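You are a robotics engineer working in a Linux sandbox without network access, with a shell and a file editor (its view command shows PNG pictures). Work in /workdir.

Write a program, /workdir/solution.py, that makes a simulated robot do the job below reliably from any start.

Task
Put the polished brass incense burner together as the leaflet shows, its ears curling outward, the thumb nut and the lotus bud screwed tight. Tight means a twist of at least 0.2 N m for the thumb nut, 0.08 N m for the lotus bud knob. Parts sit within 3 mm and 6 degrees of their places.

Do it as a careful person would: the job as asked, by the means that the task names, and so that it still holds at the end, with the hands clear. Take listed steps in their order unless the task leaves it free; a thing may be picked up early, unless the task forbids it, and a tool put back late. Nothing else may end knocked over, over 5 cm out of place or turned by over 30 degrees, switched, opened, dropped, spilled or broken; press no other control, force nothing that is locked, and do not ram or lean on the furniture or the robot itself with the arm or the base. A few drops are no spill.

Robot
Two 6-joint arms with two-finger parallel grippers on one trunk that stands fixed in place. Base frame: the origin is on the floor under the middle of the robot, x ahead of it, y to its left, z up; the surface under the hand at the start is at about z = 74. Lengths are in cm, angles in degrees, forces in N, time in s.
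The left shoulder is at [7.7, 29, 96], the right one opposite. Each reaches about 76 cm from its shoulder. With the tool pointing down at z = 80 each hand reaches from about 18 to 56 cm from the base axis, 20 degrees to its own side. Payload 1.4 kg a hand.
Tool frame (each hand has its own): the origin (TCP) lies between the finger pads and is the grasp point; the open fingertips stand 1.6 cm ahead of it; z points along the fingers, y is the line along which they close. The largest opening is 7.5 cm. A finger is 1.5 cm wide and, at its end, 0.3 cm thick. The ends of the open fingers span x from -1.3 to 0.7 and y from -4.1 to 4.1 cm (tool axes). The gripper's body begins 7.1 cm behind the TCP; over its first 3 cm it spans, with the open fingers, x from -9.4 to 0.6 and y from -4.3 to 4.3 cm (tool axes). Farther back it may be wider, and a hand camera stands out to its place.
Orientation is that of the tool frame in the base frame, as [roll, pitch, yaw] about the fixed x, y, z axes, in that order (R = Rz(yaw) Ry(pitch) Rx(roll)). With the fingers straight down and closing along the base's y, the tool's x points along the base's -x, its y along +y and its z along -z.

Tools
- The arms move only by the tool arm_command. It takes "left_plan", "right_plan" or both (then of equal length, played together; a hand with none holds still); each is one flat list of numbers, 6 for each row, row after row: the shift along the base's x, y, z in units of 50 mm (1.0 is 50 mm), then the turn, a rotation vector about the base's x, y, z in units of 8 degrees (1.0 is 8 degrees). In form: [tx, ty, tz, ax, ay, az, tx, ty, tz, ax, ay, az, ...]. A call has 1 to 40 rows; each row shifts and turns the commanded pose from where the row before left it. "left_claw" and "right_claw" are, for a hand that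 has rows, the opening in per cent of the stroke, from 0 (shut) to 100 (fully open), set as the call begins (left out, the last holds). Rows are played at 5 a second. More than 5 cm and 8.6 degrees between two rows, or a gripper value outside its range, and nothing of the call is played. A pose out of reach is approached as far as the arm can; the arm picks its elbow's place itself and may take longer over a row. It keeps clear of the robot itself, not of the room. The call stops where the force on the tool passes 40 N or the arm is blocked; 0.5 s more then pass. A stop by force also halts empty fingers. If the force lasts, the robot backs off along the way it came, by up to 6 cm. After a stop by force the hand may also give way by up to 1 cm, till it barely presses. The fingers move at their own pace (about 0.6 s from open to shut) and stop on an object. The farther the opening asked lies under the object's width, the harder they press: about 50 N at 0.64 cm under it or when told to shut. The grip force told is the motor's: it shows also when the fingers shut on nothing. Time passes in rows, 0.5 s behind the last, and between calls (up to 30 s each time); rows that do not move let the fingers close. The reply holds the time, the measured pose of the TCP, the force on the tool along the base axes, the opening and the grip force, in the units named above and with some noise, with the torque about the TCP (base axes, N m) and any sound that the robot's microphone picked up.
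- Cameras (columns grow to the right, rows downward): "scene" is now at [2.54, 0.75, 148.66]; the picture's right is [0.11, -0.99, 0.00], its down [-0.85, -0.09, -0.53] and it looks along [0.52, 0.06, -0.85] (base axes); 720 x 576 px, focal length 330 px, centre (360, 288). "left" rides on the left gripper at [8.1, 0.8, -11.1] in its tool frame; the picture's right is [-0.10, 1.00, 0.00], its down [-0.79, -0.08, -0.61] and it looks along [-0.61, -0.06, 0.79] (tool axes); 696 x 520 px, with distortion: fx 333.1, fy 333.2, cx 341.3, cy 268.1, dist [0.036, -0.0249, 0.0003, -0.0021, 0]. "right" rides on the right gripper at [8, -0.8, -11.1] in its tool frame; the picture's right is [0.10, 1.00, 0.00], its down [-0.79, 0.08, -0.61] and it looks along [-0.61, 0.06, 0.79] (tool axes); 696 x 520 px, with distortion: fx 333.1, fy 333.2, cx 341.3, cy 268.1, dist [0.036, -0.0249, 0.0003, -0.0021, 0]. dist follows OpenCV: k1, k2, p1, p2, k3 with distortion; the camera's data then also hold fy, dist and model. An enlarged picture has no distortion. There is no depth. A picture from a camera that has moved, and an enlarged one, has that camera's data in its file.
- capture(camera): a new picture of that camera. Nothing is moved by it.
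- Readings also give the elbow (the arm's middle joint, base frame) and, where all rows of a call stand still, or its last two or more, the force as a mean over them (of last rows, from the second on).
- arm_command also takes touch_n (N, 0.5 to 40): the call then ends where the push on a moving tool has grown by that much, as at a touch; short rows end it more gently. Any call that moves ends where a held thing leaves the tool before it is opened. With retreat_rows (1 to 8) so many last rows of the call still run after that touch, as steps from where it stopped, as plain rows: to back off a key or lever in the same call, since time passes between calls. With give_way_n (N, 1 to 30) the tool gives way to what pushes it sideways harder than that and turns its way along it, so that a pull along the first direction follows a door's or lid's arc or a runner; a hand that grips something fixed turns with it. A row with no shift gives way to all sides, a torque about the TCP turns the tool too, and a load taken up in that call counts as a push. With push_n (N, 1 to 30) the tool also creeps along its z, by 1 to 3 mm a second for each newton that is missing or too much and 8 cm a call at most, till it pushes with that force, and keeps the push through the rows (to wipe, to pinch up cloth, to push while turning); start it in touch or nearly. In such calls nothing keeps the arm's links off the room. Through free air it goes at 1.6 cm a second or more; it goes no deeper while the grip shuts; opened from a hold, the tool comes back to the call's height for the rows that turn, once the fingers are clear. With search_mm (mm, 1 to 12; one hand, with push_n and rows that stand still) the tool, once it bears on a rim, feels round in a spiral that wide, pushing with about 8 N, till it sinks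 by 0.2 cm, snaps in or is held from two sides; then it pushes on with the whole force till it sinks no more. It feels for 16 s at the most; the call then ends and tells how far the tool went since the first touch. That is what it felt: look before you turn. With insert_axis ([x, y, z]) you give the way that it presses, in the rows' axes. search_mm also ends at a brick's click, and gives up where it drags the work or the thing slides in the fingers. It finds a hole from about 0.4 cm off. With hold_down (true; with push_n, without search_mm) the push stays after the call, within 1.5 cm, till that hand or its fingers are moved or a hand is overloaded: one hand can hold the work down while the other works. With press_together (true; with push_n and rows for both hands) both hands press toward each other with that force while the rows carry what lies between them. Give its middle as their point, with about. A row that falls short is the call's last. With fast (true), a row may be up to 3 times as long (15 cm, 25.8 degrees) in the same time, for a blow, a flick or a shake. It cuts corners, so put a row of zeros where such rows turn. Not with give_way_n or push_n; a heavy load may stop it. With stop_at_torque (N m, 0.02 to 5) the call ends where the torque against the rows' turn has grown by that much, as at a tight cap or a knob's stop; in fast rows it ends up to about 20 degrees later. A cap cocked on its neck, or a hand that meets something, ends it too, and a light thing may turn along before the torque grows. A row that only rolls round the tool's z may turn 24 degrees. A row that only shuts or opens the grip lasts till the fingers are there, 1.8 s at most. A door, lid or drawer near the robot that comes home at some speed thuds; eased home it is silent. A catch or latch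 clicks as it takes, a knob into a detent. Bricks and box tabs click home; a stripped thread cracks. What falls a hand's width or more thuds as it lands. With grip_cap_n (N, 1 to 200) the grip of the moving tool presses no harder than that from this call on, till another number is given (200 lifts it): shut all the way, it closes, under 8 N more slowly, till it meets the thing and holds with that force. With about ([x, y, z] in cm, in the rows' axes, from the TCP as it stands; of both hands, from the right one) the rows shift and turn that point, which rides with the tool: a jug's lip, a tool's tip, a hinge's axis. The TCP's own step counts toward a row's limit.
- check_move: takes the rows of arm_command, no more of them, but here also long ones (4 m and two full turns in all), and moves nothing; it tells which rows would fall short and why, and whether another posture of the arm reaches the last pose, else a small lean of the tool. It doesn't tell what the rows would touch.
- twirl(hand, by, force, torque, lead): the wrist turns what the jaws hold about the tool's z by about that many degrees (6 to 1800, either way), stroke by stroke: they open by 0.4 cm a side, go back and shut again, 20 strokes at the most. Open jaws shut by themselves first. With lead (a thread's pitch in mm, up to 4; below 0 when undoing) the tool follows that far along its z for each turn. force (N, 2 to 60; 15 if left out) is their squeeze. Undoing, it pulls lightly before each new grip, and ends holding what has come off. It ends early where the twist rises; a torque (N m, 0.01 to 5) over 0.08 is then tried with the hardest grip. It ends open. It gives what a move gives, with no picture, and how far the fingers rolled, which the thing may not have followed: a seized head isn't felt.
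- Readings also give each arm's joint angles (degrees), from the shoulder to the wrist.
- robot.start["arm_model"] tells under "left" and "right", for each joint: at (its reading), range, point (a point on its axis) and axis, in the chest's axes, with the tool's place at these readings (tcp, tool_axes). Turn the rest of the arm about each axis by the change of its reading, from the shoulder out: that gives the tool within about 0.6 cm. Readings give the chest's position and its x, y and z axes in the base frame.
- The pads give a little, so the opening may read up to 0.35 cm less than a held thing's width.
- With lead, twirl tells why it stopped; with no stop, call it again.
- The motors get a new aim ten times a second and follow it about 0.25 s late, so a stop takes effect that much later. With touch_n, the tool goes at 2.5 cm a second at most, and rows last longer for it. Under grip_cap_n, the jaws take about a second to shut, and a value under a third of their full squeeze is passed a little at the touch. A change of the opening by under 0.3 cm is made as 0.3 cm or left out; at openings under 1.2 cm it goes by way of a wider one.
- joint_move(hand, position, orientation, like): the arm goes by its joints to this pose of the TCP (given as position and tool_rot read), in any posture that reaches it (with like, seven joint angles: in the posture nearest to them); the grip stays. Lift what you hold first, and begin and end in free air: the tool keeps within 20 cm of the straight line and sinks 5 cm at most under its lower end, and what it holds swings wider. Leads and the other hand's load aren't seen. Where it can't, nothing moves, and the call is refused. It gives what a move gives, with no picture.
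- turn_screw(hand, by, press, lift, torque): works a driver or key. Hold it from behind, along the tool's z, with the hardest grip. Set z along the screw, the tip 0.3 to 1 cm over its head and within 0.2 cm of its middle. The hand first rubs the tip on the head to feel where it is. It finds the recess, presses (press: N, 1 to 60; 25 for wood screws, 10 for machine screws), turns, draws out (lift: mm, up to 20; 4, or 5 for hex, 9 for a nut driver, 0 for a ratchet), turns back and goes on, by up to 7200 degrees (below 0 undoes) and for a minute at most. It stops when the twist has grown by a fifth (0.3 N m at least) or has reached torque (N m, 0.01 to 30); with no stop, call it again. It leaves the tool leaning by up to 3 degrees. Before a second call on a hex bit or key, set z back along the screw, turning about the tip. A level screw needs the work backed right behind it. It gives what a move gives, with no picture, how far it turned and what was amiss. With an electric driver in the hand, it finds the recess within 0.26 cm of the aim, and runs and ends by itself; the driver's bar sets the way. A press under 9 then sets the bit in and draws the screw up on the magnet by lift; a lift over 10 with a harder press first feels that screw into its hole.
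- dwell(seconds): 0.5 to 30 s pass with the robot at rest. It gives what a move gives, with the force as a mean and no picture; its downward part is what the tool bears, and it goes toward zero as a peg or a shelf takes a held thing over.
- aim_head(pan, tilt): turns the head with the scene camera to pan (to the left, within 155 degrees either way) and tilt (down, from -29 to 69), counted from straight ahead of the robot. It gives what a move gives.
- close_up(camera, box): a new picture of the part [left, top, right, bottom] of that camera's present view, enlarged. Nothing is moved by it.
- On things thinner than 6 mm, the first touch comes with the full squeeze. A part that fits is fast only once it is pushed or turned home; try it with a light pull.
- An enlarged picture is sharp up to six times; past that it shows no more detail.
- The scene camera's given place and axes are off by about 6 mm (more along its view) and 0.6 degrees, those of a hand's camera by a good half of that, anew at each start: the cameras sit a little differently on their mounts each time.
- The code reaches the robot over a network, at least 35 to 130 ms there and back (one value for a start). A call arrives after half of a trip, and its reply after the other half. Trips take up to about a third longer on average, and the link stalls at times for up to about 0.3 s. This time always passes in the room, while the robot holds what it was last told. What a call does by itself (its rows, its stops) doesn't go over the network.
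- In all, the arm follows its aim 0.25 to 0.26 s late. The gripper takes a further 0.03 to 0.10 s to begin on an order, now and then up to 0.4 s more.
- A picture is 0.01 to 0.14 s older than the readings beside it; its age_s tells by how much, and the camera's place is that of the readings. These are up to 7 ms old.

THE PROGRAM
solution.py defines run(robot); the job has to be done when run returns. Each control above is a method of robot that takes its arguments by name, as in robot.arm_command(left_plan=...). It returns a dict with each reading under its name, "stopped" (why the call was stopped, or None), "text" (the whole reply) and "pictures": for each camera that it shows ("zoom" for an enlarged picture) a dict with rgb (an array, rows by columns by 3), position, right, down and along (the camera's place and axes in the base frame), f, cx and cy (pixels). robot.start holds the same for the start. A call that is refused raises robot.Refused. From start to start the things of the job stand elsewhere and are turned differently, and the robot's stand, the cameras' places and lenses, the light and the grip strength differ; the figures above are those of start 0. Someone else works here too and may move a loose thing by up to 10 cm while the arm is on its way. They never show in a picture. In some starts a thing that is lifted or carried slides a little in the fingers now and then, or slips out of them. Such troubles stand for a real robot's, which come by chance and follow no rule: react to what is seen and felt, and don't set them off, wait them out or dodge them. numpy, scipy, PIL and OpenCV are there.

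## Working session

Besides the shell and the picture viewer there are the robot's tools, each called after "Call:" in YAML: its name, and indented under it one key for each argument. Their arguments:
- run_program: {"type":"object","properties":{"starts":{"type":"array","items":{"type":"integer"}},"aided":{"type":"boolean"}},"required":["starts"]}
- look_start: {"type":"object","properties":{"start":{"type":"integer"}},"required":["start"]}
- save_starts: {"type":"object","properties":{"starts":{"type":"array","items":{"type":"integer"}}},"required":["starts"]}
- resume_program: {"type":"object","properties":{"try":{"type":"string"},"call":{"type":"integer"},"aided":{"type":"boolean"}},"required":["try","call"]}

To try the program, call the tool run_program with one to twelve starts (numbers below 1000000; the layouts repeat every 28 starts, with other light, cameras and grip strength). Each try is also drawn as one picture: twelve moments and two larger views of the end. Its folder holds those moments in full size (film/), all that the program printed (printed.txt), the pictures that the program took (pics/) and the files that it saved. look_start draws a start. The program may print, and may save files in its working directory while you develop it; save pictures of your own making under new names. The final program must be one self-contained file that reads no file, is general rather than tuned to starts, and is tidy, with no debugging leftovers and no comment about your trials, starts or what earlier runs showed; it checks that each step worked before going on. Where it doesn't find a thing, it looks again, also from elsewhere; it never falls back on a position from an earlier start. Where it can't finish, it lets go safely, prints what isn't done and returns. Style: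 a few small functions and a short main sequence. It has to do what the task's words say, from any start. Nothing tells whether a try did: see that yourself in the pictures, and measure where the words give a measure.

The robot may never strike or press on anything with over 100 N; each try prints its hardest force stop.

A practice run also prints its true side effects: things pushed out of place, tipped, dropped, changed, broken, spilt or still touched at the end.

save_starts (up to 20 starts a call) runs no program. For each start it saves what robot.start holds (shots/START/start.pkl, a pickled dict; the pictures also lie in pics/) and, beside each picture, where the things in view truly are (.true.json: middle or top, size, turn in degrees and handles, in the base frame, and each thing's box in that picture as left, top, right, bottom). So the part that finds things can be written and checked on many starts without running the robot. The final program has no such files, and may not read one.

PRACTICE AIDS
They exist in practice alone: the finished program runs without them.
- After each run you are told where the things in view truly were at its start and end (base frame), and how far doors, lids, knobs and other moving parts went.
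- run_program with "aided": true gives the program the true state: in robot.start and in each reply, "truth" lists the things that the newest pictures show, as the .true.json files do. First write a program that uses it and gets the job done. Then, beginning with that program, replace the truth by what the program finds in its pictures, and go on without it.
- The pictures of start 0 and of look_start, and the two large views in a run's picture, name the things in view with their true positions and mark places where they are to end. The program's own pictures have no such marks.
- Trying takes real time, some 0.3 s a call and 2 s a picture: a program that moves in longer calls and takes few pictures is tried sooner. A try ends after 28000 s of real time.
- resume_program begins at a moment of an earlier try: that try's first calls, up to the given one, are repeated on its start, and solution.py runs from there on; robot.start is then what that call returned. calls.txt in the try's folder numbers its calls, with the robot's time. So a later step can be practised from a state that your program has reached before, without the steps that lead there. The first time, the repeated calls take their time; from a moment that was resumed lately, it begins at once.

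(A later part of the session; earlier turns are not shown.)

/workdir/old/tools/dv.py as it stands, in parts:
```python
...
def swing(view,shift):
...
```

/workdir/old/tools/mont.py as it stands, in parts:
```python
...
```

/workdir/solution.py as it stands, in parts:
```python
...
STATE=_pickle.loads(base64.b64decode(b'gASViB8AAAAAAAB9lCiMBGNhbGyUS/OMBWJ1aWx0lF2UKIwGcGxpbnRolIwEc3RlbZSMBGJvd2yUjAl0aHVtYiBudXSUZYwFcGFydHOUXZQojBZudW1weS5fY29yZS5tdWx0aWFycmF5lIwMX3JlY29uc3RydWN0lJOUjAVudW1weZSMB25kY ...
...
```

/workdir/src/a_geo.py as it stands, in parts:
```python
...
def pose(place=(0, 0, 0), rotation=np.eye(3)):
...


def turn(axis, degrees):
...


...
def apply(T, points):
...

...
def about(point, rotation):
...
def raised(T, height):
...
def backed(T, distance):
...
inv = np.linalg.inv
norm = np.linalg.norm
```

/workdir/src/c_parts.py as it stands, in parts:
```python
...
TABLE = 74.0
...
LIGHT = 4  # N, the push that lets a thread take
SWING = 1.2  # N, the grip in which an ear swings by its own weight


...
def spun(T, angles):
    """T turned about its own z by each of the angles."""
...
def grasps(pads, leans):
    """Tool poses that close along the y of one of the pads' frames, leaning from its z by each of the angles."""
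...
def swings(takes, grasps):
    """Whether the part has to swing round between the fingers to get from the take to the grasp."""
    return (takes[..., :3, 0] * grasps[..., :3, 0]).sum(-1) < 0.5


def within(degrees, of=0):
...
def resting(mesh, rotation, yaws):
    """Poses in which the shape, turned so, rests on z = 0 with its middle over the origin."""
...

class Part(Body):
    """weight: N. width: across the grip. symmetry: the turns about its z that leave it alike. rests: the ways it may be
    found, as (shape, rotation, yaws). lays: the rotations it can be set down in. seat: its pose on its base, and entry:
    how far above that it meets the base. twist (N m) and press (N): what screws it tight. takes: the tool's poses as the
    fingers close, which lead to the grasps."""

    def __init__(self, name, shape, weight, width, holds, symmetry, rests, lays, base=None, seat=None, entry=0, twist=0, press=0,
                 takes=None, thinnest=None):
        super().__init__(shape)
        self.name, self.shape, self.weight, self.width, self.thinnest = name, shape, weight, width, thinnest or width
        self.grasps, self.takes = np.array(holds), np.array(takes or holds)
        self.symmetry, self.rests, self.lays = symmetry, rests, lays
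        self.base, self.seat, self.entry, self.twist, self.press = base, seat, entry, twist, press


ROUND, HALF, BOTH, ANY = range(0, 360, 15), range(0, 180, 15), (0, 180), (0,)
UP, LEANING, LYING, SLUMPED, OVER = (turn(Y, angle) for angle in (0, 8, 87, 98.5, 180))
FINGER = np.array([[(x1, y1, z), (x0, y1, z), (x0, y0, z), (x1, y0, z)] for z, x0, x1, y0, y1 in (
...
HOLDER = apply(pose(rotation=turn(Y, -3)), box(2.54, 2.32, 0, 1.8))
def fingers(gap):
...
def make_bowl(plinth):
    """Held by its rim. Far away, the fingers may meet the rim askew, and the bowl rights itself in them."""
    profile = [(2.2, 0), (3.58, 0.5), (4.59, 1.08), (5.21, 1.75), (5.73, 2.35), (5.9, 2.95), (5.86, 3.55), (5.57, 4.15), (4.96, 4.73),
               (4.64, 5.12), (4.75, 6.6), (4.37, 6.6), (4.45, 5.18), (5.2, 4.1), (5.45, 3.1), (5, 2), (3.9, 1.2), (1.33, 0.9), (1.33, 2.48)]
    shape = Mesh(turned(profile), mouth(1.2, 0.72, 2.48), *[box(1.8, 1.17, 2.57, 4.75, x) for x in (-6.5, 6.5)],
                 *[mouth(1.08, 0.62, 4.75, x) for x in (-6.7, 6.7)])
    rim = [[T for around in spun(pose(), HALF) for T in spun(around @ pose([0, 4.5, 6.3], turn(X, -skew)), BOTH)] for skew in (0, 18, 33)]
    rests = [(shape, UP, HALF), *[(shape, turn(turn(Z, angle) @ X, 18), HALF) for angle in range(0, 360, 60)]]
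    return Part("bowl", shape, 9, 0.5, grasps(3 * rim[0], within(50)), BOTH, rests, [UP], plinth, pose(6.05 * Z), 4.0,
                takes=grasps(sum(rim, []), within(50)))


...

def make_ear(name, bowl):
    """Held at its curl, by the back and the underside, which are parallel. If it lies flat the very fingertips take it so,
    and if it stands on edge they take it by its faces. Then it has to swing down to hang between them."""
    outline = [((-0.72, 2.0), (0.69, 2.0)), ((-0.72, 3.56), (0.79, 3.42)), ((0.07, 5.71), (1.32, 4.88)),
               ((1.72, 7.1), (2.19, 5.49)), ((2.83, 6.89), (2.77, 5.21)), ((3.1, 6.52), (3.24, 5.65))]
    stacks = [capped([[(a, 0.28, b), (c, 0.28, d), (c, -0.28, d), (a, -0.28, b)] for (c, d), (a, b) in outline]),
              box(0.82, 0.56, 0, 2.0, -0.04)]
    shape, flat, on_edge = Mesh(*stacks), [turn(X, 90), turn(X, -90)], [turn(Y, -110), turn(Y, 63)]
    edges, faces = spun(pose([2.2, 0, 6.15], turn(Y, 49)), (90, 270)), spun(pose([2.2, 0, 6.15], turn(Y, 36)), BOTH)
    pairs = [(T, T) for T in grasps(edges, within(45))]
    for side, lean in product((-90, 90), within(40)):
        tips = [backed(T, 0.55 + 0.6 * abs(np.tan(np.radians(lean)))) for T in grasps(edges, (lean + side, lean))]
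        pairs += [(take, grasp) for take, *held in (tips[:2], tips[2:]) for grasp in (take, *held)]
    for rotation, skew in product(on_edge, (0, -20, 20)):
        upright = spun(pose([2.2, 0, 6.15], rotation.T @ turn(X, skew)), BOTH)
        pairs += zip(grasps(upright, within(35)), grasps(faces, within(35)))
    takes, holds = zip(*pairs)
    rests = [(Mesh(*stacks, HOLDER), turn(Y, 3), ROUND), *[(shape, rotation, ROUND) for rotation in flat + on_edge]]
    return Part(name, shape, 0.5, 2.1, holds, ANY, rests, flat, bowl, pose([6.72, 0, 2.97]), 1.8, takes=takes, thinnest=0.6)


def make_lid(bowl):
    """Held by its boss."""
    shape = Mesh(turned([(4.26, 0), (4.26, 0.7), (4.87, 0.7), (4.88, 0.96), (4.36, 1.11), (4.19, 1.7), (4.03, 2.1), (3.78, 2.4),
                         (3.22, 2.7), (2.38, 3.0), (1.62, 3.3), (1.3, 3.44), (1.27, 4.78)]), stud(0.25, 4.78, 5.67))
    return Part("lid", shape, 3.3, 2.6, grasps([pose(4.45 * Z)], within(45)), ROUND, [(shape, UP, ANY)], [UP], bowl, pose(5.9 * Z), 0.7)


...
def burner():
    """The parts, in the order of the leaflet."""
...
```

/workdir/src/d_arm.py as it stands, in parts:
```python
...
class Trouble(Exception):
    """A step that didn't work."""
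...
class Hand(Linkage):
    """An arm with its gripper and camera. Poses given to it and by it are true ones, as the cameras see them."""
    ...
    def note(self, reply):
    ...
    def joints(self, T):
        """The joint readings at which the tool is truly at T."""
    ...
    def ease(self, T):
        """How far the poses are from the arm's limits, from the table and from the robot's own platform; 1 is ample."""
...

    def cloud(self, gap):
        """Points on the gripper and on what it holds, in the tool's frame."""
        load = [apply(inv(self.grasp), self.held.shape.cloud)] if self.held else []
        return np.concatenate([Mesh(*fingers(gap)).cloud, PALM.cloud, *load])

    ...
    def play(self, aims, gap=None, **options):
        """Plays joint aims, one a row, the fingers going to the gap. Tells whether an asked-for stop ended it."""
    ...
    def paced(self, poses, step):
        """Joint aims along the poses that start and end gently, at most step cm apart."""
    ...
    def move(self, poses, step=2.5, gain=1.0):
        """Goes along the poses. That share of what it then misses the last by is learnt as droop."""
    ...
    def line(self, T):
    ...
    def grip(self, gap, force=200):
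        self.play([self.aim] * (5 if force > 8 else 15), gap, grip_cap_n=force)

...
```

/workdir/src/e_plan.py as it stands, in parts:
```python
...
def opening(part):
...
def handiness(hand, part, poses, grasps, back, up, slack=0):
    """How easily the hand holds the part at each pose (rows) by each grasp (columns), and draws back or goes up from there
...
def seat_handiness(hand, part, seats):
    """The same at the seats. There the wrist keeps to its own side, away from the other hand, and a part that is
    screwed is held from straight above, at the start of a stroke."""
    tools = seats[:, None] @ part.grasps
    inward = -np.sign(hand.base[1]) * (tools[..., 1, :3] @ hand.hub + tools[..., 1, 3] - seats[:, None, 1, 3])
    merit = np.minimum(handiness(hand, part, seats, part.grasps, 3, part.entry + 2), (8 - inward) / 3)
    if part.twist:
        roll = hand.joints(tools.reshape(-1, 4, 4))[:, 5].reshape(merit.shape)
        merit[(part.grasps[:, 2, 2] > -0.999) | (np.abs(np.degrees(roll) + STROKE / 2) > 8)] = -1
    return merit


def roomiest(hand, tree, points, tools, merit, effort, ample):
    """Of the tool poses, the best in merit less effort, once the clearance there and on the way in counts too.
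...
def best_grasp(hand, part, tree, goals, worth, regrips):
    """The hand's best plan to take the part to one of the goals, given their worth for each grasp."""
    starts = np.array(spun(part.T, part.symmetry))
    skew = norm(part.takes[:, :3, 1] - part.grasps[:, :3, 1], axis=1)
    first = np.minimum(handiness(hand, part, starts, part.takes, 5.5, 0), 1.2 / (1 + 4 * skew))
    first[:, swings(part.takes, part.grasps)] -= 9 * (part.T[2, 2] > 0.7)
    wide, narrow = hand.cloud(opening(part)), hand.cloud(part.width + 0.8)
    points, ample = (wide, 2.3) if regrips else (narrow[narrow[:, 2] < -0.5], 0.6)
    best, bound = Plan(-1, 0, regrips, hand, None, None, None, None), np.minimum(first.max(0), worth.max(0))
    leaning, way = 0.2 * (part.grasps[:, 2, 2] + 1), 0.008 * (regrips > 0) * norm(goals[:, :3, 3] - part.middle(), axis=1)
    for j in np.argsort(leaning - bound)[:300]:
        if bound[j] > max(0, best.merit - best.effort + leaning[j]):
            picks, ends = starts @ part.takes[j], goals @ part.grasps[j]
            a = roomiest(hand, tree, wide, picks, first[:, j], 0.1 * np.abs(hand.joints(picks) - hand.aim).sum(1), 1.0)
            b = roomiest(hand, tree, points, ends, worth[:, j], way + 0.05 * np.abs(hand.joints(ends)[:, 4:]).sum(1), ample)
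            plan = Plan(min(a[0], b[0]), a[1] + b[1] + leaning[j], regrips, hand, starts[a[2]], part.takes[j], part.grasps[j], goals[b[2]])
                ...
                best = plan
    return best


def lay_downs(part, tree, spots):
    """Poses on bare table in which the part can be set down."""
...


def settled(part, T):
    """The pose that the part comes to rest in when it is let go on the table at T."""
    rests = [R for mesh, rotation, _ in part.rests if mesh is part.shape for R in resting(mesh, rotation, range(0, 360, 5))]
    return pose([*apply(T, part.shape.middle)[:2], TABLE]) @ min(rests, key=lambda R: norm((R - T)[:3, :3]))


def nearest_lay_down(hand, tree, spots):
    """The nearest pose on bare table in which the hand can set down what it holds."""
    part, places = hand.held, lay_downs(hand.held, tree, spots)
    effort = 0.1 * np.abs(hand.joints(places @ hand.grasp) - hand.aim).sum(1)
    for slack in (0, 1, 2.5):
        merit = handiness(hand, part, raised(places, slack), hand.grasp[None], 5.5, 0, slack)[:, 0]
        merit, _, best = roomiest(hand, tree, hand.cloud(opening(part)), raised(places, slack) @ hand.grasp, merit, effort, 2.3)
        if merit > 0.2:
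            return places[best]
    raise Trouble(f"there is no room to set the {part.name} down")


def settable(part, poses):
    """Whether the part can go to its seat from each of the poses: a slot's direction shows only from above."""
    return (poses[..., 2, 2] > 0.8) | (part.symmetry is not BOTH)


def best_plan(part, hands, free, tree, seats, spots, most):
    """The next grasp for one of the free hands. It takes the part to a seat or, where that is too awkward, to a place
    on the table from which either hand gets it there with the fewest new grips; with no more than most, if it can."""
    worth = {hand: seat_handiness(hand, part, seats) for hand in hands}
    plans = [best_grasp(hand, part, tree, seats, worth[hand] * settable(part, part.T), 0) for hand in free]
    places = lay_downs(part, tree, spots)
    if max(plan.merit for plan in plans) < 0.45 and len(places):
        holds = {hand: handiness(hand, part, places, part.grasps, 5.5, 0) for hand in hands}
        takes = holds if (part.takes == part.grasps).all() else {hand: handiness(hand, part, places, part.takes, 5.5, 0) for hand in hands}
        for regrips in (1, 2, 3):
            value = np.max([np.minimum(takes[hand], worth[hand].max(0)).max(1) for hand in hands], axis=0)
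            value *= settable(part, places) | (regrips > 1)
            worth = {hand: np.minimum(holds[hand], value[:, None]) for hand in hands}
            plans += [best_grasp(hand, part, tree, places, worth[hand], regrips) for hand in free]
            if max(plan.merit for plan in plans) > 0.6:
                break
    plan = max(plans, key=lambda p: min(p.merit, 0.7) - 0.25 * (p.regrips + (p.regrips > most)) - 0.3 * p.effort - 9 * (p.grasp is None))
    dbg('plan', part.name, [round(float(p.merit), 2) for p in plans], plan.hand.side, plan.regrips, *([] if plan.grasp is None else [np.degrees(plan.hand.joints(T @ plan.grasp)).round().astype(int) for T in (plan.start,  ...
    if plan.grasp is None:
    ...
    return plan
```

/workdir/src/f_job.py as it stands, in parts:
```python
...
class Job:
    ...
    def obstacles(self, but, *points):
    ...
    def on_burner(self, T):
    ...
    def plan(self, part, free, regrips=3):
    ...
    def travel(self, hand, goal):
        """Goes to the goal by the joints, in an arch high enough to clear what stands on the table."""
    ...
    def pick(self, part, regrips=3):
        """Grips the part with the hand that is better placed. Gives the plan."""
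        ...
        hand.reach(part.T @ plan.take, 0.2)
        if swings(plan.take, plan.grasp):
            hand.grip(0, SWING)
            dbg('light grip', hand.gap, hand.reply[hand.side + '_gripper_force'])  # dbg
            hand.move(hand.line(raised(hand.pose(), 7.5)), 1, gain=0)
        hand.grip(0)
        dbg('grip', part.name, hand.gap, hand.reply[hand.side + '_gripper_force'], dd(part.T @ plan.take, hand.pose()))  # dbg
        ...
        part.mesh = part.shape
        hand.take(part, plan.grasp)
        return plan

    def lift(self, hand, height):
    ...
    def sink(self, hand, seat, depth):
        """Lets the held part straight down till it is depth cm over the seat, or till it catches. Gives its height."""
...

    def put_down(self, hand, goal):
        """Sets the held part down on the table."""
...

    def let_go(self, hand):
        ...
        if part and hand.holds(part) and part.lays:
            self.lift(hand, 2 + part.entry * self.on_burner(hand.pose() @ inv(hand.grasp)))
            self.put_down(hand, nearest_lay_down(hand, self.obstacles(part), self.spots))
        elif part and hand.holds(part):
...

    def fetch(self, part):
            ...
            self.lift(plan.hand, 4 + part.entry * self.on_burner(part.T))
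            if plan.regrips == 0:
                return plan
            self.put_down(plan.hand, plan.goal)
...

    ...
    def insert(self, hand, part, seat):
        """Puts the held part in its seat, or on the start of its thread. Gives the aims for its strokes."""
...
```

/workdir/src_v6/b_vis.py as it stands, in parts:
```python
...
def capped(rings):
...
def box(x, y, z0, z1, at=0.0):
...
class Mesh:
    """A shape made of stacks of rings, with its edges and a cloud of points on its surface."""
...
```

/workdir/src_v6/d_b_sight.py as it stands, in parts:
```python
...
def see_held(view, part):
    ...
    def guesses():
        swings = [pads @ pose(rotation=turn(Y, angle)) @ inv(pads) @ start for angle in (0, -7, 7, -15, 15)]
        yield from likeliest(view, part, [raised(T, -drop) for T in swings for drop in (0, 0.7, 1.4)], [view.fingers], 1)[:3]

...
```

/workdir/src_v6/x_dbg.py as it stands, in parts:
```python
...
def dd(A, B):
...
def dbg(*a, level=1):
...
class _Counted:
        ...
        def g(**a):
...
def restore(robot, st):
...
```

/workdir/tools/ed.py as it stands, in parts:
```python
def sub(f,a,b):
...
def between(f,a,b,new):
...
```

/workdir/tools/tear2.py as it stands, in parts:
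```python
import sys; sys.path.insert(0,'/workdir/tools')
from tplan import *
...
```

```bash
cd /workdir; cut -c1-210 runs/033_start0/log.txt | grep -v '^      \.'| tail -22; ls runs/033_start0 | grep jpg; python3 tools/mont.py v/a.png 3 0.6 $(ls runs/033_start0/d*look*.jpg | tail -2) runs/033_start0/x*.jpg
```

```text
[269 21s] look first ear 0.9 jump [ 0.2  -0.3  -0.13 -0.07  0.08 -0.06] part [ 54.18 -18.9   76.29] [ 0.01  0.94 -0.34] 
[271 27s] light grip 0.59 4.7
[273 32s] grip first ear 0.5 50.0 [ 0.   -0.03  7.22 -0.08  0.11 -0.16]
[275 41s]    sink 2.24 [-0.03  0.    2.45  0.06 -0.02 -0.08] 0.5
[276 45s]    sink 1.85 [-0.19 -0.1   1.92 -0.04  0.08 -0.19] 0.5
[277 48s]    sink 1.32 [-0.06  0.07  1.49  0.07 -0.13 -0.07] 0.5
[278 51s]    sink 0.89 [-0.05 -0.06  1.    0.17 -0.1  -0.08] 0.5
[279 54s]    sink 0.4 [-0.18 -0.06  0.43  0.06  0.08 -0.19] 0.5
[280 58s]    sink -0.17 [-0.17 -0.04 -0.04  0.06 -0.01 -0.08] 0.5
[290 73s] burner [-0.    0.01  0.    0.    0.    0.01]
[290 76s] survey 61 [('first ', [39.0, -31.0, 75.0, -0.02]), ('second', [58.0, -12.0, 78.0, 1.0]), ('lid', [43.0, -12.0, 78.0, 1.0]), ('lotus ', [59.0, -33.0, 76.0, -0.02])]
[290 76s] CHECKPOINT flat call 290
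[290 76s] plan first ear [-1.0, 1.2] right 0 [ 33  84  55 106  49 -22] [  4  24  94  74 -56 -24] [ 31. -14.  83.] [0. 0. 1.]
[293 85s] look first ear 0.78 jump [-0.24  0.49  1.38  3.84  1.4   0.72] part [ 38.98 -31.3   74.65] [-0.69  0.72 -0.05] 
[293 85s] plan first ear [1.15] right 0 [ 32  86  52 104  50 -20] [  3  18 103  61 -54 -16] [ 31. -14.  83.] [0. 0. 1.]
[295 88s] look first ear 0.76 jump [-0.03 -0.01 -0.   -0.06 -1.3  -0.4 ] part [ 38.98 -31.3   74.65] [-0.69  0.72 -0.05] 
[299 96s] dwell 2.33 4.6
[300 96s] dwell 2.33 4.4
[301 98s] dwell 2.33 4.9
[301 98s] light grip 2.33 4.9
[302 100s] REPLY stopped in row 11 (right hand): the held thing left the tool; the commanded pose is now the measured one [('stopped in row 11 (right hand)', 'the held thing left the tool; the commanded pose is
[302 100s] TROUBLE the right arm was stopped in row 11 (right hand): the held thing left the tool; the commanded pose is now the measured one
d001_survey.jpg
d002_look_first_ear.jpg
d003_look_first_ear.jpg
d004_survey.jpg
d005_look_first_ear.jpg
d006_look_first_ear.jpg
x1_pinched.jpg
```

View /workdir/v/a.png

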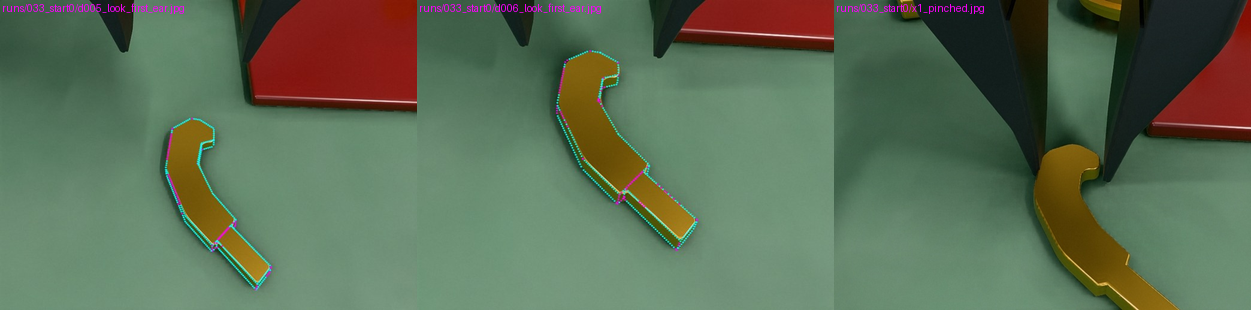

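```bash
cd /workdir; sed -n 282,303p runs/033_start0/calls.txt | tr '\n' ';'; cat > tools/exp4.py <<'E'
def side(job,hand,tag):
    p=job.robot.close_up(camera=hand.side,box=[180,110,540,380])["pictures"]["zoom"]
    cv2.imwrite(tag+'.jpg',p['rgb'][::-1,::-1,::-1])
def run(robot):
    robot = _Counted(robot)
    job = restore(robot, STATE); _CALLS[0]=284
    for h in job.hands: h.note(robot.start)
    ear=job.parts[4]; g=Hand.grip
    def grip(h,gap,force=200):
        if force>8: return g(h,gap,force)
        g(h,gap,FORCE); dbg('light',h.gap,h.reply[h.side+'_gripper_force']); side(job,h,'x0'); T=h.pose()
        for i,z in enumerate((1.5,3,4.5,6,7.5)):
            h.play(h.paced([raised(T,z)],0.7)); dbg(z,h.gap,h.reply[h.side+'_gripper_force'],dd(T,h.pose())); side(job,h,f'x{i+1}')
        g(h,0); side(job,h,'x7'); raise Trouble('done')
    Hand.grip=grip
    try: job.pick(ear)
    except Trouble as t: dbg('TROUBLE',t)
FORCE=2
E
python3 tools/build.py dev tools/exp4.py runs/033_start0/ck_flat.pkl
```

```text
282 794.7 s arm_command;283 798.7 s arm_command;284 804.1 s arm_command;285 805.2 s aim_head;286 805.2 s capture;287 805.3 s close_up;288 805.4 s close_up;289 805.5 s close_up;290 805.6 s close_up;291 812.0 s arm_command;292 818.9 s arm_command;293 818.9 s close_up;294 823.3 s arm_command;295 823.3 s close_up;296 827.1 s arm_command;297 831.9 s arm_command;298 831.9 s close_up;299 833.0 s dwell;300 834.1 s dwell;301 835.1 s dwell;302 838.3 s arm_command;resume at call 290
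```

Call:
resume_program:
  try: "033_start0"
  call: 284

```text
start 0: the program ran to its end; ended at 835 s after 15 calls; force stops 0; side effects: none; picture: runs/034_start0/film.png
truly, at the start (base frame, cm): brass plinth middle [52.0, 9.6, 79.0], turned -109.0 degrees; burner stem middle [35.3, 36.2, 76.4], turned -44.0 degrees; burner bowl middle [54.5, 43.6, 78.1], turned -156.0 degrees; burner ear middle [57.2, -10.1, 78.3], turned 90.0 degrees; burner ear middle [57.2, -19.9, 78.3], turned -90.0 degrees; pierced burner lid middle [42.3, -10.9, 77.6], turned -60.0 degrees; thumb nut middle [50.5, -22.5, 76.3], turned -90.0 degrees; lotus bud knob middle [59.1, -32.1, 75.4], turned 91.0 degrees; long red lacquer board middle [49.3, 33.6, 74.4], turned -86.0 degrees; square red lacquer board middle [51.0, -15.0, 75.3], turned -90.0 degrees
truly, at the end (base frame, cm): brass plinth middle [28.1, -6.7, 79.0], turned -63.0 degrees; burner stem middle [28.1, -6.7, 78.2], turned -64.0 degrees; burner bowl middle [28.1, -6.8, 83.5], turned 116.0 degrees; burner ear middle [57.2, -10.1, 78.3], turned 90.0 degrees; burner ear middle [36.0, -33.8, 74.3], turned -135.0 degrees; pierced burner lid middle [42.3, -10.9, 77.6], turned -61.0 degrees; thumb nut middle [28.1, -6.7, 84.1], turned -77.0 degrees; lotus bud knob middle [59.1, -32.1, 75.4], turned 91.0 degrees; square red lacquer board middle [51.0, -15.0, 75.3], turned -90.0 degrees; long red lacquer board middle [49.3, 33.6, 74.4], turned -86.0 degrees
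```

```bash
cd /workdir; cut -c1-210 runs/034_start0/log.txt | grep -v '^      \.'| tail -9;  python3 tools/mont.py v/a.png 4 0.5 runs/034_start0/x*.jpg
```

```text
[287 69s] look first ear 0.76 jump [-0.24  0.44  1.36  3.87  1.52  0.55] part [ 38.99 -31.29  74.64] [-0.69  0.72 -0.05] 
[287 70s] plan first ear [1.14] right 0 [ 32  86  52 104  50 -20] [  3  18 103  61 -54 -16] [ 31. -14.  83.] [0. 0. 1.]
[289 73s] look first ear 0.75 jump [-0.04  0.04 -0.02  0.24 -0.95  0.01] part [ 38.98 -31.3   74.65] [-0.69  0.72 -0.05] 
[291 81s] light 2.29 5.9
[293 83s] 1.5 2.29 5.4 [-0.33  0.04  0.96  0.03  0.38 -0.  ]
[295 85s] 3 2.29 5.5 [-0.39 -0.02  2.45  0.03  0.47 -0.08]
[297 88s] 4.5 2.29 6.3 [-0.27 -0.06  3.96 -0.06  0.57 -0.15]
[299 91s] REPLY stopped in row 6 (right hand): the held thing left the tool; the commanded pose is now the measured one [('stopped in row 6 (right hand)', 'the held thing left the tool; the commanded pose is no
[299 91s] TROUBLE the right arm was stopped in row 6 (right hand): the held thing left the tool; the commanded pose is now the measured one
```

View /workdir/v/a.png

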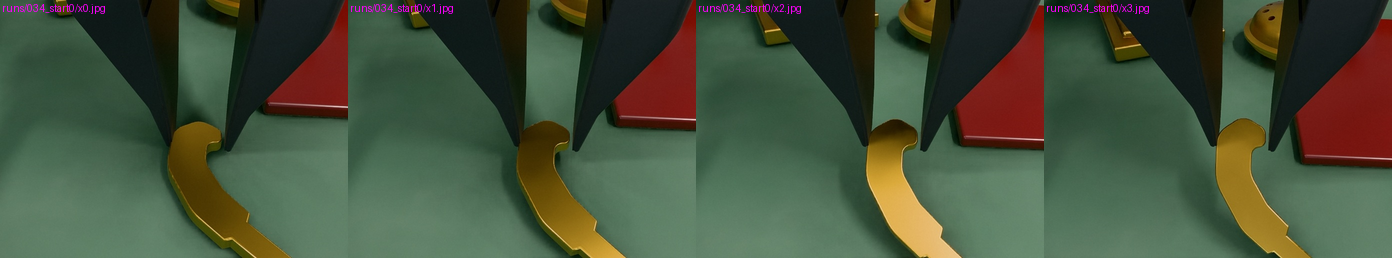

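```bash
cd /workdir; cat > tools/exp4.py <<'E'
def side(job,hand,tag):
    p=job.robot.close_up(camera=hand.side,box=[200,150,520,390])["pictures"]["zoom"]
    cv2.imwrite(tag+'.jpg',p['rgb'][::-1,::-1,::-1])
def run(robot):
    robot = _Counted(robot)
    job = restore(robot, STATE); _CALLS[0]=284
    for h in job.hands: h.note(robot.start)
    ear=job.parts[4]; g=Hand.grip
    def grip(h,gap,force=200):
        if force>8: return g(h,gap,force)
        T=h.pose(); dbg('tool z',T[:3,2],'x',T[:3,0],'tip',apply(T,[0,0,1.45]),apply(ear.T,[2.2,0,6.15]))
        h.move([raised(T,-0.5)],gain=0); dbg('down',dd(T,h.pose())); h.play([h.aim]*4,0); dbg('firm',h.gap)
        T=h.pose(); tip=ear.T[:3,3]; pads=apply(T,[0,0,1.45]); axis=T[:3,1]*np.sign(np.cross(T[:3,1],pads-tip)[2])
        h.play([h.aim]*3,0,grip_cap_n=FORCE); dbg('light',h.gap,h.reply[h.side+'_gripper_force']); side(job,h,'x0')
        for i,a in enumerate((20,35,50,60,70,80)):
            h.play(h.paced([pose(apply(about(tip,turn(axis,a)),pads)-pads+0.3*Z)@T],0.7)); dbg(a,h.gap,h.reply[h.side+'_gripper_force'],dd(T,h.pose())); side(job,h,f'x{i+1}')
        g(h,0); side(job,h,'x7'); dbg(h.gap); raise Trouble('done')
    Hand.grip=grip
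    try: job.pick(ear)
    except Trouble as t: dbg('TROUBLE',t)
FORCE=2.5
E
python3 tools/build.py dev tools/exp4.py runs/033_start0/ck_flat.pkl
```

```text
resume at call 290
```

Call:
resume_program:
  try: "033_start0"
  call: 284

```text
start 0: the program ran to its end; ended at 841 s after 24 calls; force stops 0; side effects: burner ear1 is still touched; picture: runs/035_start0/film.png
truly, at the start (base frame, cm): brass plinth middle [52.0, 9.6, 79.0], turned -109.0 degrees; burner stem middle [35.3, 36.2, 76.4], turned -44.0 degrees; burner bowl middle [54.5, 43.6, 78.1], turned -156.0 degrees; burner ear middle [57.2, -10.1, 78.3], turned 90.0 degrees; burner ear middle [57.2, -19.9, 78.3], turned -90.0 degrees; pierced burner lid middle [42.3, -10.9, 77.6], turned -60.0 degrees; thumb nut middle [50.5, -22.5, 76.3], turned -90.0 degrees; lotus bud knob middle [59.1, -32.1, 75.4], turned 91.0 degrees; long red lacquer board middle [49.3, 33.6, 74.4], turned -86.0 degrees; square red lacquer board middle [51.0, -15.0, 75.3], turned -90.0 degrees
truly, at the end (base frame, cm): brass plinth middle [28.1, -6.7, 79.0], turned -63.0 degrees; burner bowl middle [28.1, -6.8, 83.5], turned 116.0 degrees; burner ear middle [57.2, -10.1, 78.3], turned 90.0 degrees; burner ear middle [38.0, -34.8, 79.6], turned 46.0 degrees; pierced burner lid middle [42.3, -10.9, 77.6], turned -61.0 degrees; thumb nut middle [28.1, -6.7, 84.1], turned -77.0 degrees; lotus bud knob middle [59.1, -32.1, 75.4], turned 91.0 degrees; square red lacquer board middle [51.0, -15.0, 75.3], turned -90.0 degrees; long red lacquer board middle [49.3, 33.6, 74.4], turned -86.0 degrees
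```

```bash
cd /workdir; cut -c1-210 runs/035_start0/log.txt | grep -v '^      \.'| tail -13;  python3 tools/mont.py v/a.png 4 0.5 runs/035_start0/x*.jpg
```

```text
[289 21s] look first ear 0.77 jump [-0.06 -0.03 -0.04  0.08 -1.39 -0.28] part [ 38.98 -31.3   74.65] [-0.69  0.72 -0.05] 
[290 23s] tool z [ 0.07  0.24 -0.97] x [-0.07 -0.97 -0.25] tip [ 37.86 -28.79  74.58] [ 37.85 -28.77  74.55]
[291 25s] down [ 0.19  0.02 -0.15 -0.03 -0.39 -0.1 ]
[292 26s] firm 2.23
[293 27s] light 2.29 6.0
[295 30s] 20 2.29 5.1 [-0.58 -0.25  1.49 -0.1   1.27 -0.18]
[297 33s] 35 2.29 4.8 [-0.69 -0.8   2.77 -0.1   1.32 -0.29]
[299 35s] 50 2.29 5.5 [-0.8  -1.89  4.17 -0.04  0.96 -0.41]
[301 37s] 60 2.29 4.8 [-0.98 -2.76  4.65 -0.22  1.17 -0.49]
[303 40s] 70 2.29 5.5 [-1.08 -3.65  5.04 -0.32  1.18 -0.52]
[305 42s] 80 2.29 6.0 [-1.09 -4.51  5.37 -0.33  1.11 -0.27]
[308 45s] 2.23
[308 45s] TROUBLE done
```

View /workdir/v/a.png

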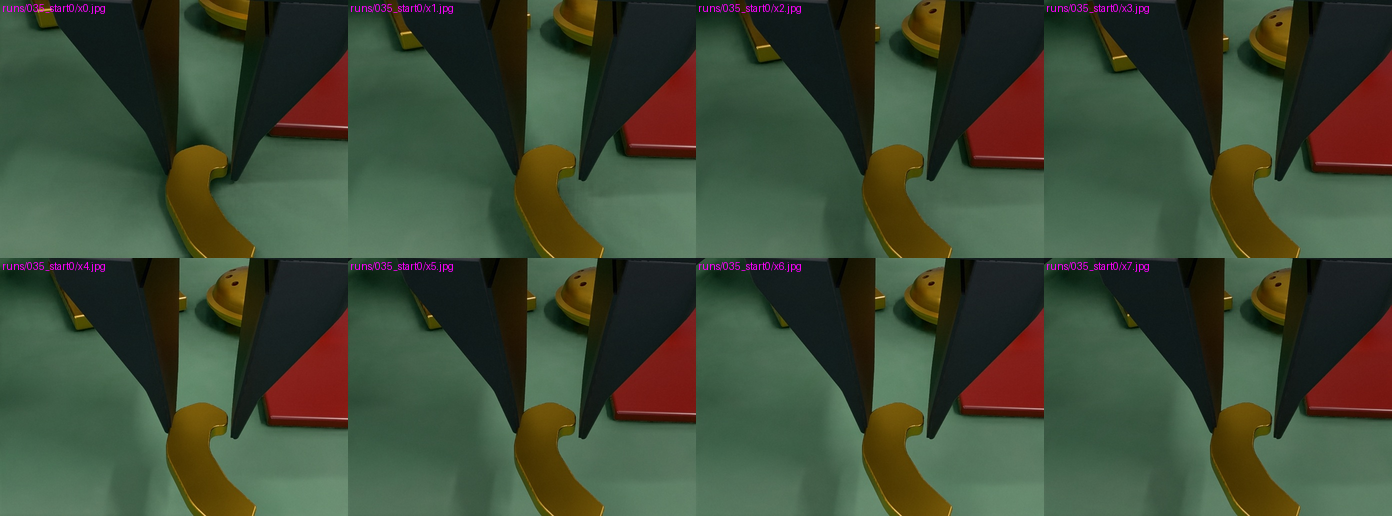

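```bash
cd /workdir; export OMP_NUM_THREADS=1
cat > /tmp/p.py <<'E'
import sys; sys.path.insert(0,'/workdir/tools')
from ed import *
between('c_parts.py','def make_ear','def make_lid','''def by_tips(pads, lean, swing=0):
    """Tool poses that take a flat thing at the pads with the fingertips on the table, from either side, each with the pose
    that it has once the thing has swung by that much toward the tool's axis."""
    reach = 0.5 + 0.5 * abs(np.tan(np.radians(lean)))
    return [(take, take @ about(1.3 * Z, turn(Y, side * swing))) for T in spun(pads, (90, 270)) for side in (-1, 1)
            for take in [backed(*grasps([T], [side * (90 - lean)]), reach)]]


def make_ear(name, bowl):
    """Held at its curl, by the back and the underside, which are parallel. Taken so where it lies flat, it has to be swung
    round between the fingers. The other holds only take it to where it lies handier."""
    outline = [((-0.72, 2.0), (0.69, 2.0)), ((-0.72, 3.56), (0.79, 3.42)), ((0.07, 5.71), (1.32, 4.88)),
               ((1.72, 7.1), (2.19, 5.49)), ((2.83, 6.89), (2.77, 5.21)), ((3.1, 6.52), (3.24, 5.65))]
    stacks = [capped([[(a, 0.28, b), (c, 0.28, d), (c, -0.28, d), (a, -0.28, b)] for (c, d), (a, b) in outline]),
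              box(0.82, 0.56, 0, 2.0, -0.04)]
    shape, flat, on_edge = Mesh(*stacks), [turn(X, 90), turn(X, -90)], [turn(Y, -110), turn(Y, 63)]
    curl, shaft, top = pose([2.2, 0, 6.15], HANGING.T), pose([0.35, 0, 4.35], turn(Y, 20)), pose([2.4, 0, 6.15], turn(Y, 108))
    holds = [(T, T) for T in grasps(spun(curl, (90, 270)), within(45))]
    holds += [pair for lean in (35, 40) for swing in (0, 30, 45, 60, 70) for pair in by_tips(curl, lean, swing)]
    carries = [pair for pads in (curl, shaft, top) for lean in range(-40, 41, 10) for pair in by_tips(pads, lean)]
    for rotation, skew in product(on_edge, (0, -20, 20)):
        carries += zip(*[grasps(spun(pose(curl[:3, 3], rotation.T @ turn(X, a)), BOTH), range(-40, 41, 10)) for a in (skew, 0)])
    rests = [(Mesh(*stacks, HOLDER), turn(Y, 3), ROUND), *[(shape, rotation, ROUND) for rotation in flat + on_edge]]
    lays = flat + [turn(X, 22) @ rotation for rotation in on_edge]
    return Part(name, shape, 0.5, 2.1, holds, ANY, rests, lays, bowl, pose([6.72, 0, 2.97]), 1.8, carries=carries)


''')
between('c_parts.py','class Part','ROUND, HALF','''class Part(Body):
    """weight: N. width: across the grip. holds: grasps for its seat, and carries: others; each is the tool's pose, or a pair
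    of that as the fingers close and as they then hold. symmetry: the turns about its z that leave it alike. rests: the ways
    it may be found, as (shape, rotation, yaws). lays: the rotations it can be set down in. seat: its pose on its base, and
    entry: how far above that it meets the base. twist (N m) and press (N): what screws it tight."""

    def __init__(self, name, shape, weight, width, holds, symmetry, rests, lays, base=None, seat=None, entry=0, twist=0, press=0,
                 carries=()):
        super().__init__(shape)
        self.name, self.shape, self.weight, self.width = name, shape, weight, width
        self.takes, self.grasps = np.stack([np.broadcast_to(hold, (2, 4, 4)) for hold in (*holds, *carries)], axis=1)
        self.thinnest, self.for_seat = min(width, np.ptp(shape.cloud[:, 1])), len(holds)
        self.symmetry, self.rests, self.lays = symmetry, rests, lays
        self.base, self.seat, self.entry, self.twist, self.press = base, seat, entry, twist, press


''')
sub('c_parts.py','holds = [(T, T) for T in grasps(spun(curl, (90, 270)), within(45))]','holds = grasps(spun(curl, (90, 270)), within(45))')
sub('c_parts.py','''    return Part("bowl", shape, 9, 0.5, grasps(3 * rim[0], within(50)), BOTH, rests, [UP], plinth, pose(6.05 * Z), 4.0,
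                takes=grasps(sum(rim, []), within(50)))''','''    holds = [pair for askew in rim for pair in zip(grasps(askew, within(50)), grasps(rim[0], within(50)))]
    return Part("bowl", shape, 9, 0.5, holds, BOTH, rests, [UP], plinth, pose(6.05 * Z), 4.0)''')
sub('c_parts.py','UP, LEANING, LYING, SLUMPED, OVER = (turn(Y, angle) for angle in (0, 8, 87, 98.5, 180))','UP, LEANING, LYING, SLUMPED, OVER, HANGING = (turn(Y, angle) for angle in (0, 8, 87, 98.5, 180, -49))')
sub('c_parts.py','SWING = 1.2  # N, the grip in which an ear swings by its own weight\n','')
sub('c_parts.py','''    return (takes[..., :3, 0] * grasps[..., :3, 0]).sum(-1) < 0.5''','''    x, y, _ = np.moveaxis(norm((takes - grasps)[..., :3, :3], axis=-2), -1, 0)
    return (x > 0.01) & (y < 0.01)''')
sub('d_arm.py','[self.aim] * (5 if force > 8 else 15), gap,','[self.aim] * 5, gap,')
sub('e_plan.py','''    first = np.minimum(handiness(hand, part, starts, part.takes, 5.5, 0), 1.2 / (1 + 4 * skew))
    first[:, swings(part.takes, part.grasps)] -= 9 * (part.T[2, 2] > 0.7)
''','''    plain = 1.2 / (1 + 4 * skew) - swings(part.takes, part.grasps) * (2 if part.T[2, 2] > 0.7 else 0.3)
    first = np.minimum(handiness(hand, part, starts, part.takes, 5.5, 0), plain)
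''')
sub('e_plan.py','''    if part.twist:
        roll''','''    merit[:, part.for_seat:] = -1
    if part.twist:
        roll''')
between('e_plan.py','def lay_downs','def settable','''def settled(part, T):
    """The pose that the part comes to rest in when it is let go on the table at T."""
    rests = [R for mesh, rotation, _ in part.rests if mesh is part.shape for R in resting(mesh, rotation, range(0, 360, 5))]
    rest = min(rests, key=lambda R: norm((R - T)[:3, :3]) + apply(R, part.shape.middle)[2])
    return pose([*apply(T, part.shape.middle)[:2], TABLE]) @ rest


def spread(poses, part, tree, spots):
    """The poses, which are given round the origin, moved to each spot of the table that has room for the part."""
    moved = [pose(spot) @ np.array(poses) for spot in spots if tree.query(spot)[0] > 5 + part.shape.size / 2]
    return np.reshape(moved, (-1, *np.shape(poses)[1:]))


def lay_downs(part, rotations, tree, spots):
    """Poses on bare table in which the part can be set down, turned in one of those ways, and the poses it then rests in."""
    poses = [T for rotation in rotations for T in resting(part.shape, rotation, range(0, 360, 20))]
    pairs = np.reshape([(T, raised(settled(part, T), -TABLE)) for T in poses], (-1, 2, 4, 4))
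    return spread(pairs, part, tree, spots).swapaxes(0, 1)


def nearest_lay_down(hand, tree, spots):
    """The nearest pose on bare table in which the hand can set down what it holds, if need be just as it holds it."""
    part = hand.held
    for rotations, slack in product((part.lays, [(hand.pose() @ inv(hand.grasp))[:3, :3]]), (0, 1)):
        places = raised(lay_downs(part, rotations, tree, spots)[0], slack)
        merit = handiness(hand, part, places, hand.grasp[None], 5.5, 0, slack)[:, 0]
        merit, _, best = roomiest(hand, tree, hand.cloud(opening(part)), places @ hand.grasp, merit, hand.effort(places @ hand.grasp), 2.3)
        if merit > 0.2:
            return raised(places[best], -slack)
    raise Trouble(f"there is no room to set the {part.name} down")


def swing_path(hand, grasp, tree, spots):
    """Tool poses that stand the held ear on its foot, on bare table, and lean it over till it has swung into the grasp."""
    tips = apply(hand.grasp, 1.3 * Z)
    stood, leant, last = (pose(rotation=turn(X, tilt * np.sign(hand.grasp[1, 2])) @ HANGING) @ pose(0.45 * X) for tilt in (0, 30, 45))
    path = np.array([stood @ hand.grasp, pose(apply(leant, tips) - apply(stood, tips)) @ stood @ hand.grasp, last @ grasp])
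    paths = spread([T @ path for T in spun(pose(), ROUND)], hand.held, tree, spots)
    merit = np.min([np.minimum(1, hand.ease(paths[:, k])) for k in range(3)], axis=0)
    merit, _, best = roomiest(hand, tree, hand.cloud(hand.gap), paths[:, 1], merit, hand.effort(paths[:, 0]), 3)
    if merit < 0.1:
        raise Trouble(f"there is no room to swing the {hand.held.name} round")
    return paths[best]


''')
sub('e_plan.py','0.1 * np.abs(hand.joints(picks) - hand.aim).sum(1), 1.0)','hand.effort(picks), 1.0)')
sub('d_arm.py','''    def cloud(self, gap):''','''    def effort(self, T):
        """How far the joints have to go to the poses."""
        return 0.1 * np.abs(self.joints(T) - self.aim).sum(-1)

    def cloud(self, gap):''')
sub('e_plan.py','''    places = lay_downs(part, tree, spots)
    if max(plan.merit for plan in plans) < 0.45 and len(places):
        holds = {hand: handiness(hand, part, places, part.grasps, 5.5, 0) for hand in hands}
        takes = holds if (part.takes == part.grasps).all() else {hand: handiness(hand, part, places, part.takes, 5.5, 0) for hand in hands}
''','''    places, rests = lay_downs(part, part.lays, tree, spots)
    if max(plan.merit for plan in plans) < 0.45 and len(places):
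        holds = {hand: handiness(hand, part, places, part.grasps, 5.5, 0) for hand in hands}
        takes = {hand: handiness(hand, part, rests, part.takes, 5.5, 0) for hand in hands}
''')
sub('e_plan.py','value *= settable(part, places)','value *= settable(part, rests)')
sub('f_job.py','''        if swings(plan.take, plan.grasp):
            hand.grip(0, SWING)
            dbg('light grip', hand.gap, hand.reply[hand.side + '_gripper_force'])  # dbg
            hand.move(hand.line(raised(hand.pose(), 7.5)), 1, gain=0)
''','''        if np.ptp(part.cloud()[:, 2]) < 1.2:
            hand.move([raised(part.T @ plan.take, -0.5)], gain=0)
''')
sub('f_job.py','''        hand.take(part, plan.grasp)
''','''        hand.take(part, plan.take if swings(plan.take, plan.grasp) else plan.grasp)
''')
sub('f_job.py','''    def put_down(self''','''    def swing(self, hand, grasp):
        """Swings the held ear round between the fingers into the grasp."""
        first, *path = swing_path(hand, grasp, self.obstacles(hand.held), self.spots)
        self.travel(hand, raised(first, 3))
        self.sink(hand, first @ inv(hand.grasp), -3)
        table = (hand.pose() - first)[2, 3]
        hand.move([raised(first, table)], gain=0)
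        hand.grip(0, 8)
        hand.move([raised(T, table - 0.2) for T in path], 0.5, gain=0)
        hand.grip(0)
        dbg('swing', table, dd(raised(path[-1], table), hand.pose()), hand.gap)  # dbg
        hand.grasp = grasp
        self.lift(hand, 4)

    def put_down(self''')
sub('f_job.py','''            if plan.regrips == 0:
''','''            if swings(plan.take, plan.grasp):
                self.swing(plan.hand, plan.grasp)
            if plan.regrips == 0:
''')
sub('d_b_sight.py','for angle in (0, -7, 7, -15, 15)]','for angle in range(-24, 25, 8)]')
sub('f_job.py','''            self.lift(hand, 2 + part.entry * self.on_burner(hand.pose() @ inv(hand.grasp)))
''','''            self.lift(hand, 2 + part.entry * self.on_burner(hand.pose() @ inv(hand.grasp)))
''')
E
python3 /tmp/p.py; cat > /tmp/t.py <<'E'
import sys; sys.path.insert(0,'/workdir/tools')
from dv import *
for p in burner(): print(p.name,len(p.grasps),p.for_seat,p.thinnest,swings(p.takes,p.grasps).sum())
e=burner()[4]
curl=pose([2.2, 0, 6.15], HANGING.T)
for t,g in by_tips(curl,35,55): print(t[:3,2],g[:3,2],curl[:3,2],apply(t,[[-.58,0,1.45],[.54,0,1.45]])[:,1],apply(g,[0,0,1.45]))
E
python3 /tmp/t.py;  python3 tools/tplan.py 4,5 0,2,7 | cut -c1-170; python3 tools/tear2.py 1 24
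```

```text
plinth 68 68 0.9 0
stem 660 660 4.2 0
bowl 1512 1512 0.5 0
thumb nut 144 144 2.627318247506266 0
first ear 294 78 0.56 32
second ear 294 78 0.56 32
lid 19 19 2.6 0
lotus bud 110 110 2.5693626979289217 0
[-0.43  0.82 -0.38] [0.26 0.94 0.22] [0.75 0.   0.66] [ 0.25 -0.39] [ 2.35 -0.06  6.28]
[-0.43 -0.82 -0.38] [ 0.26 -0.94  0.22] [0.75 0.   0.66] [ 0.41 -0.23] [2.35 0.06 6.28]
[-0.43 -0.82 -0.38] [ 0.26 -0.94  0.22] [0.75 0.   0.66] [-0.25  0.39] [2.35 0.06 6.28]
[-0.43  0.82 -0.38] [0.26 0.94 0.22] [0.75 0.   0.66] [-0.41  0.23] [ 2.35 -0.06  6.28]
0 [ 58. -21.  78.] [ 0. -0.  1.] plan first ear [-1.0, 1.14] right 0 [ -7  67  40  58 -51   7] [  2  19 101  65 -50 -19] [ 31. -15.  83.] [0. 0. 1.]
2 [ 57. -11.  78.] [-0.  0.  1.] plan first ear [0.9, 0.22] left 0 [-30  61  64  -2  17 -55] [-72  -6 138   3 -41 -97] [25. -2. 83.] [0. 0. 1.]
7 [58. -5. 78.] [0. 0. 1.] plan first ear [0.9, -1.0] left 0 [-24  57  69  -3  22 -52] [-72  -6 138   3 -41 -97] [25. -2. 83.] [0. 0. 1.]
0 [ 58. -12.  78.] [0. 0. 1.] plan second ear [0.9, 0.22] left 0 [-30  64  57   2  17 -55] [-72  -6 138   3 -41 -97] [25. -2. 83.] [0. 0. 1.]
2 [ 57. -20.  78.] [-0. -0.  1.] plan second ear [-1.0, 1.2] right 0 [ -6  65  44  56 -51   7] [  2  19 101  65 -50 -19] [ 31. -15.  83.] [0. 0. 1.]
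7 [ 58. -15.  78.] [ 0. -0.  1.] plan second ear [-1.0, 1.2] right 0 [  0  64  48  46 -50  18] [  2  19 101  65 -50 -19] [ 31. -15.  83.] [0. 0. 1.]
Still running in the background as job /tmp/bash_jobs.1000/9dd8ada3d1f3 (pid 8127).
```

```bash
cd /workdir; cat /tmp/bash_jobs.1000/9dd8ada3d1f3/stdout | tail -22 | cut -c1-200; kill -- -$(cat /tmp/bash_jobs.1000/9dd8ada3d1f3/pid)
```

```text
plinth 68 68 0.9 0
stem 660 660 4.2 0
bowl 1512 1512 0.5 0
thumb nut 144 144 2.627318247506266 0
first ear 294 78 0.56 32
second ear 294 78 0.56 32
lid 19 19 2.6 0
lotus bud 110 110 2.5693626979289217 0
[-0.43  0.82 -0.38] [0.26 0.94 0.22] [0.75 0.   0.66] [ 0.25 -0.39] [ 2.35 -0.06  6.28]
[-0.43 -0.82 -0.38] [ 0.26 -0.94  0.22] [0.75 0.   0.66] [ 0.41 -0.23] [2.35 0.06 6.28]
[-0.43 -0.82 -0.38] [ 0.26 -0.94  0.22] [0.75 0.   0.66] [-0.25  0.39] [2.35 0.06 6.28]
[-0.43  0.82 -0.38] [0.26 0.94 0.22] [0.75 0.   0.66] [-0.41  0.23] [ 2.35 -0.06  6.28]
0 [ 58. -21.  78.] [ 0. -0.  1.] plan first ear [-1.0, 1.14] right 0 [ -7  67  40  58 -51   7] [  2  19 101  65 -50 -19] [ 31. -15.  83.] [0. 0. 1.]
2 [ 57. -11.  78.] [-0.  0.  1.] plan first ear [0.9, 0.22] left 0 [-30  61  64  -2  17 -55] [-72  -6 138   3 -41 -97] [25. -2. 83.] [0. 0. 1.]
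7 [58. -5. 78.] [0. 0. 1.] plan first ear [0.9, -1.0] left 0 [-24  57  69  -3  22 -52] [-72  -6 138   3 -41 -97] [25. -2. 83.] [0. 0. 1.]
0 [ 58. -12.  78.] [0. 0. 1.] plan second ear [0.9, 0.22] left 0 [-30  64  57   2  17 -55] [-72  -6 138   3 -41 -97] [25. -2. 83.] [0. 0. 1.]
2 [ 57. -20.  78.] [-0. -0.  1.] plan second ear [-1.0, 1.2] right 0 [ -6  65  44  56 -51   7] [  2  19 101  65 -50 -19] [ 31. -15.  83.] [0. 0. 1.]
7 [ 58. -15.  78.] [ 0. -0.  1.] plan second ear [-1.0, 1.2] right 0 [  0  64  48  46 -50  18] [  2  19 101  65 -50 -19] [ 31. -15.  83.] [0. 0. 1.]
```

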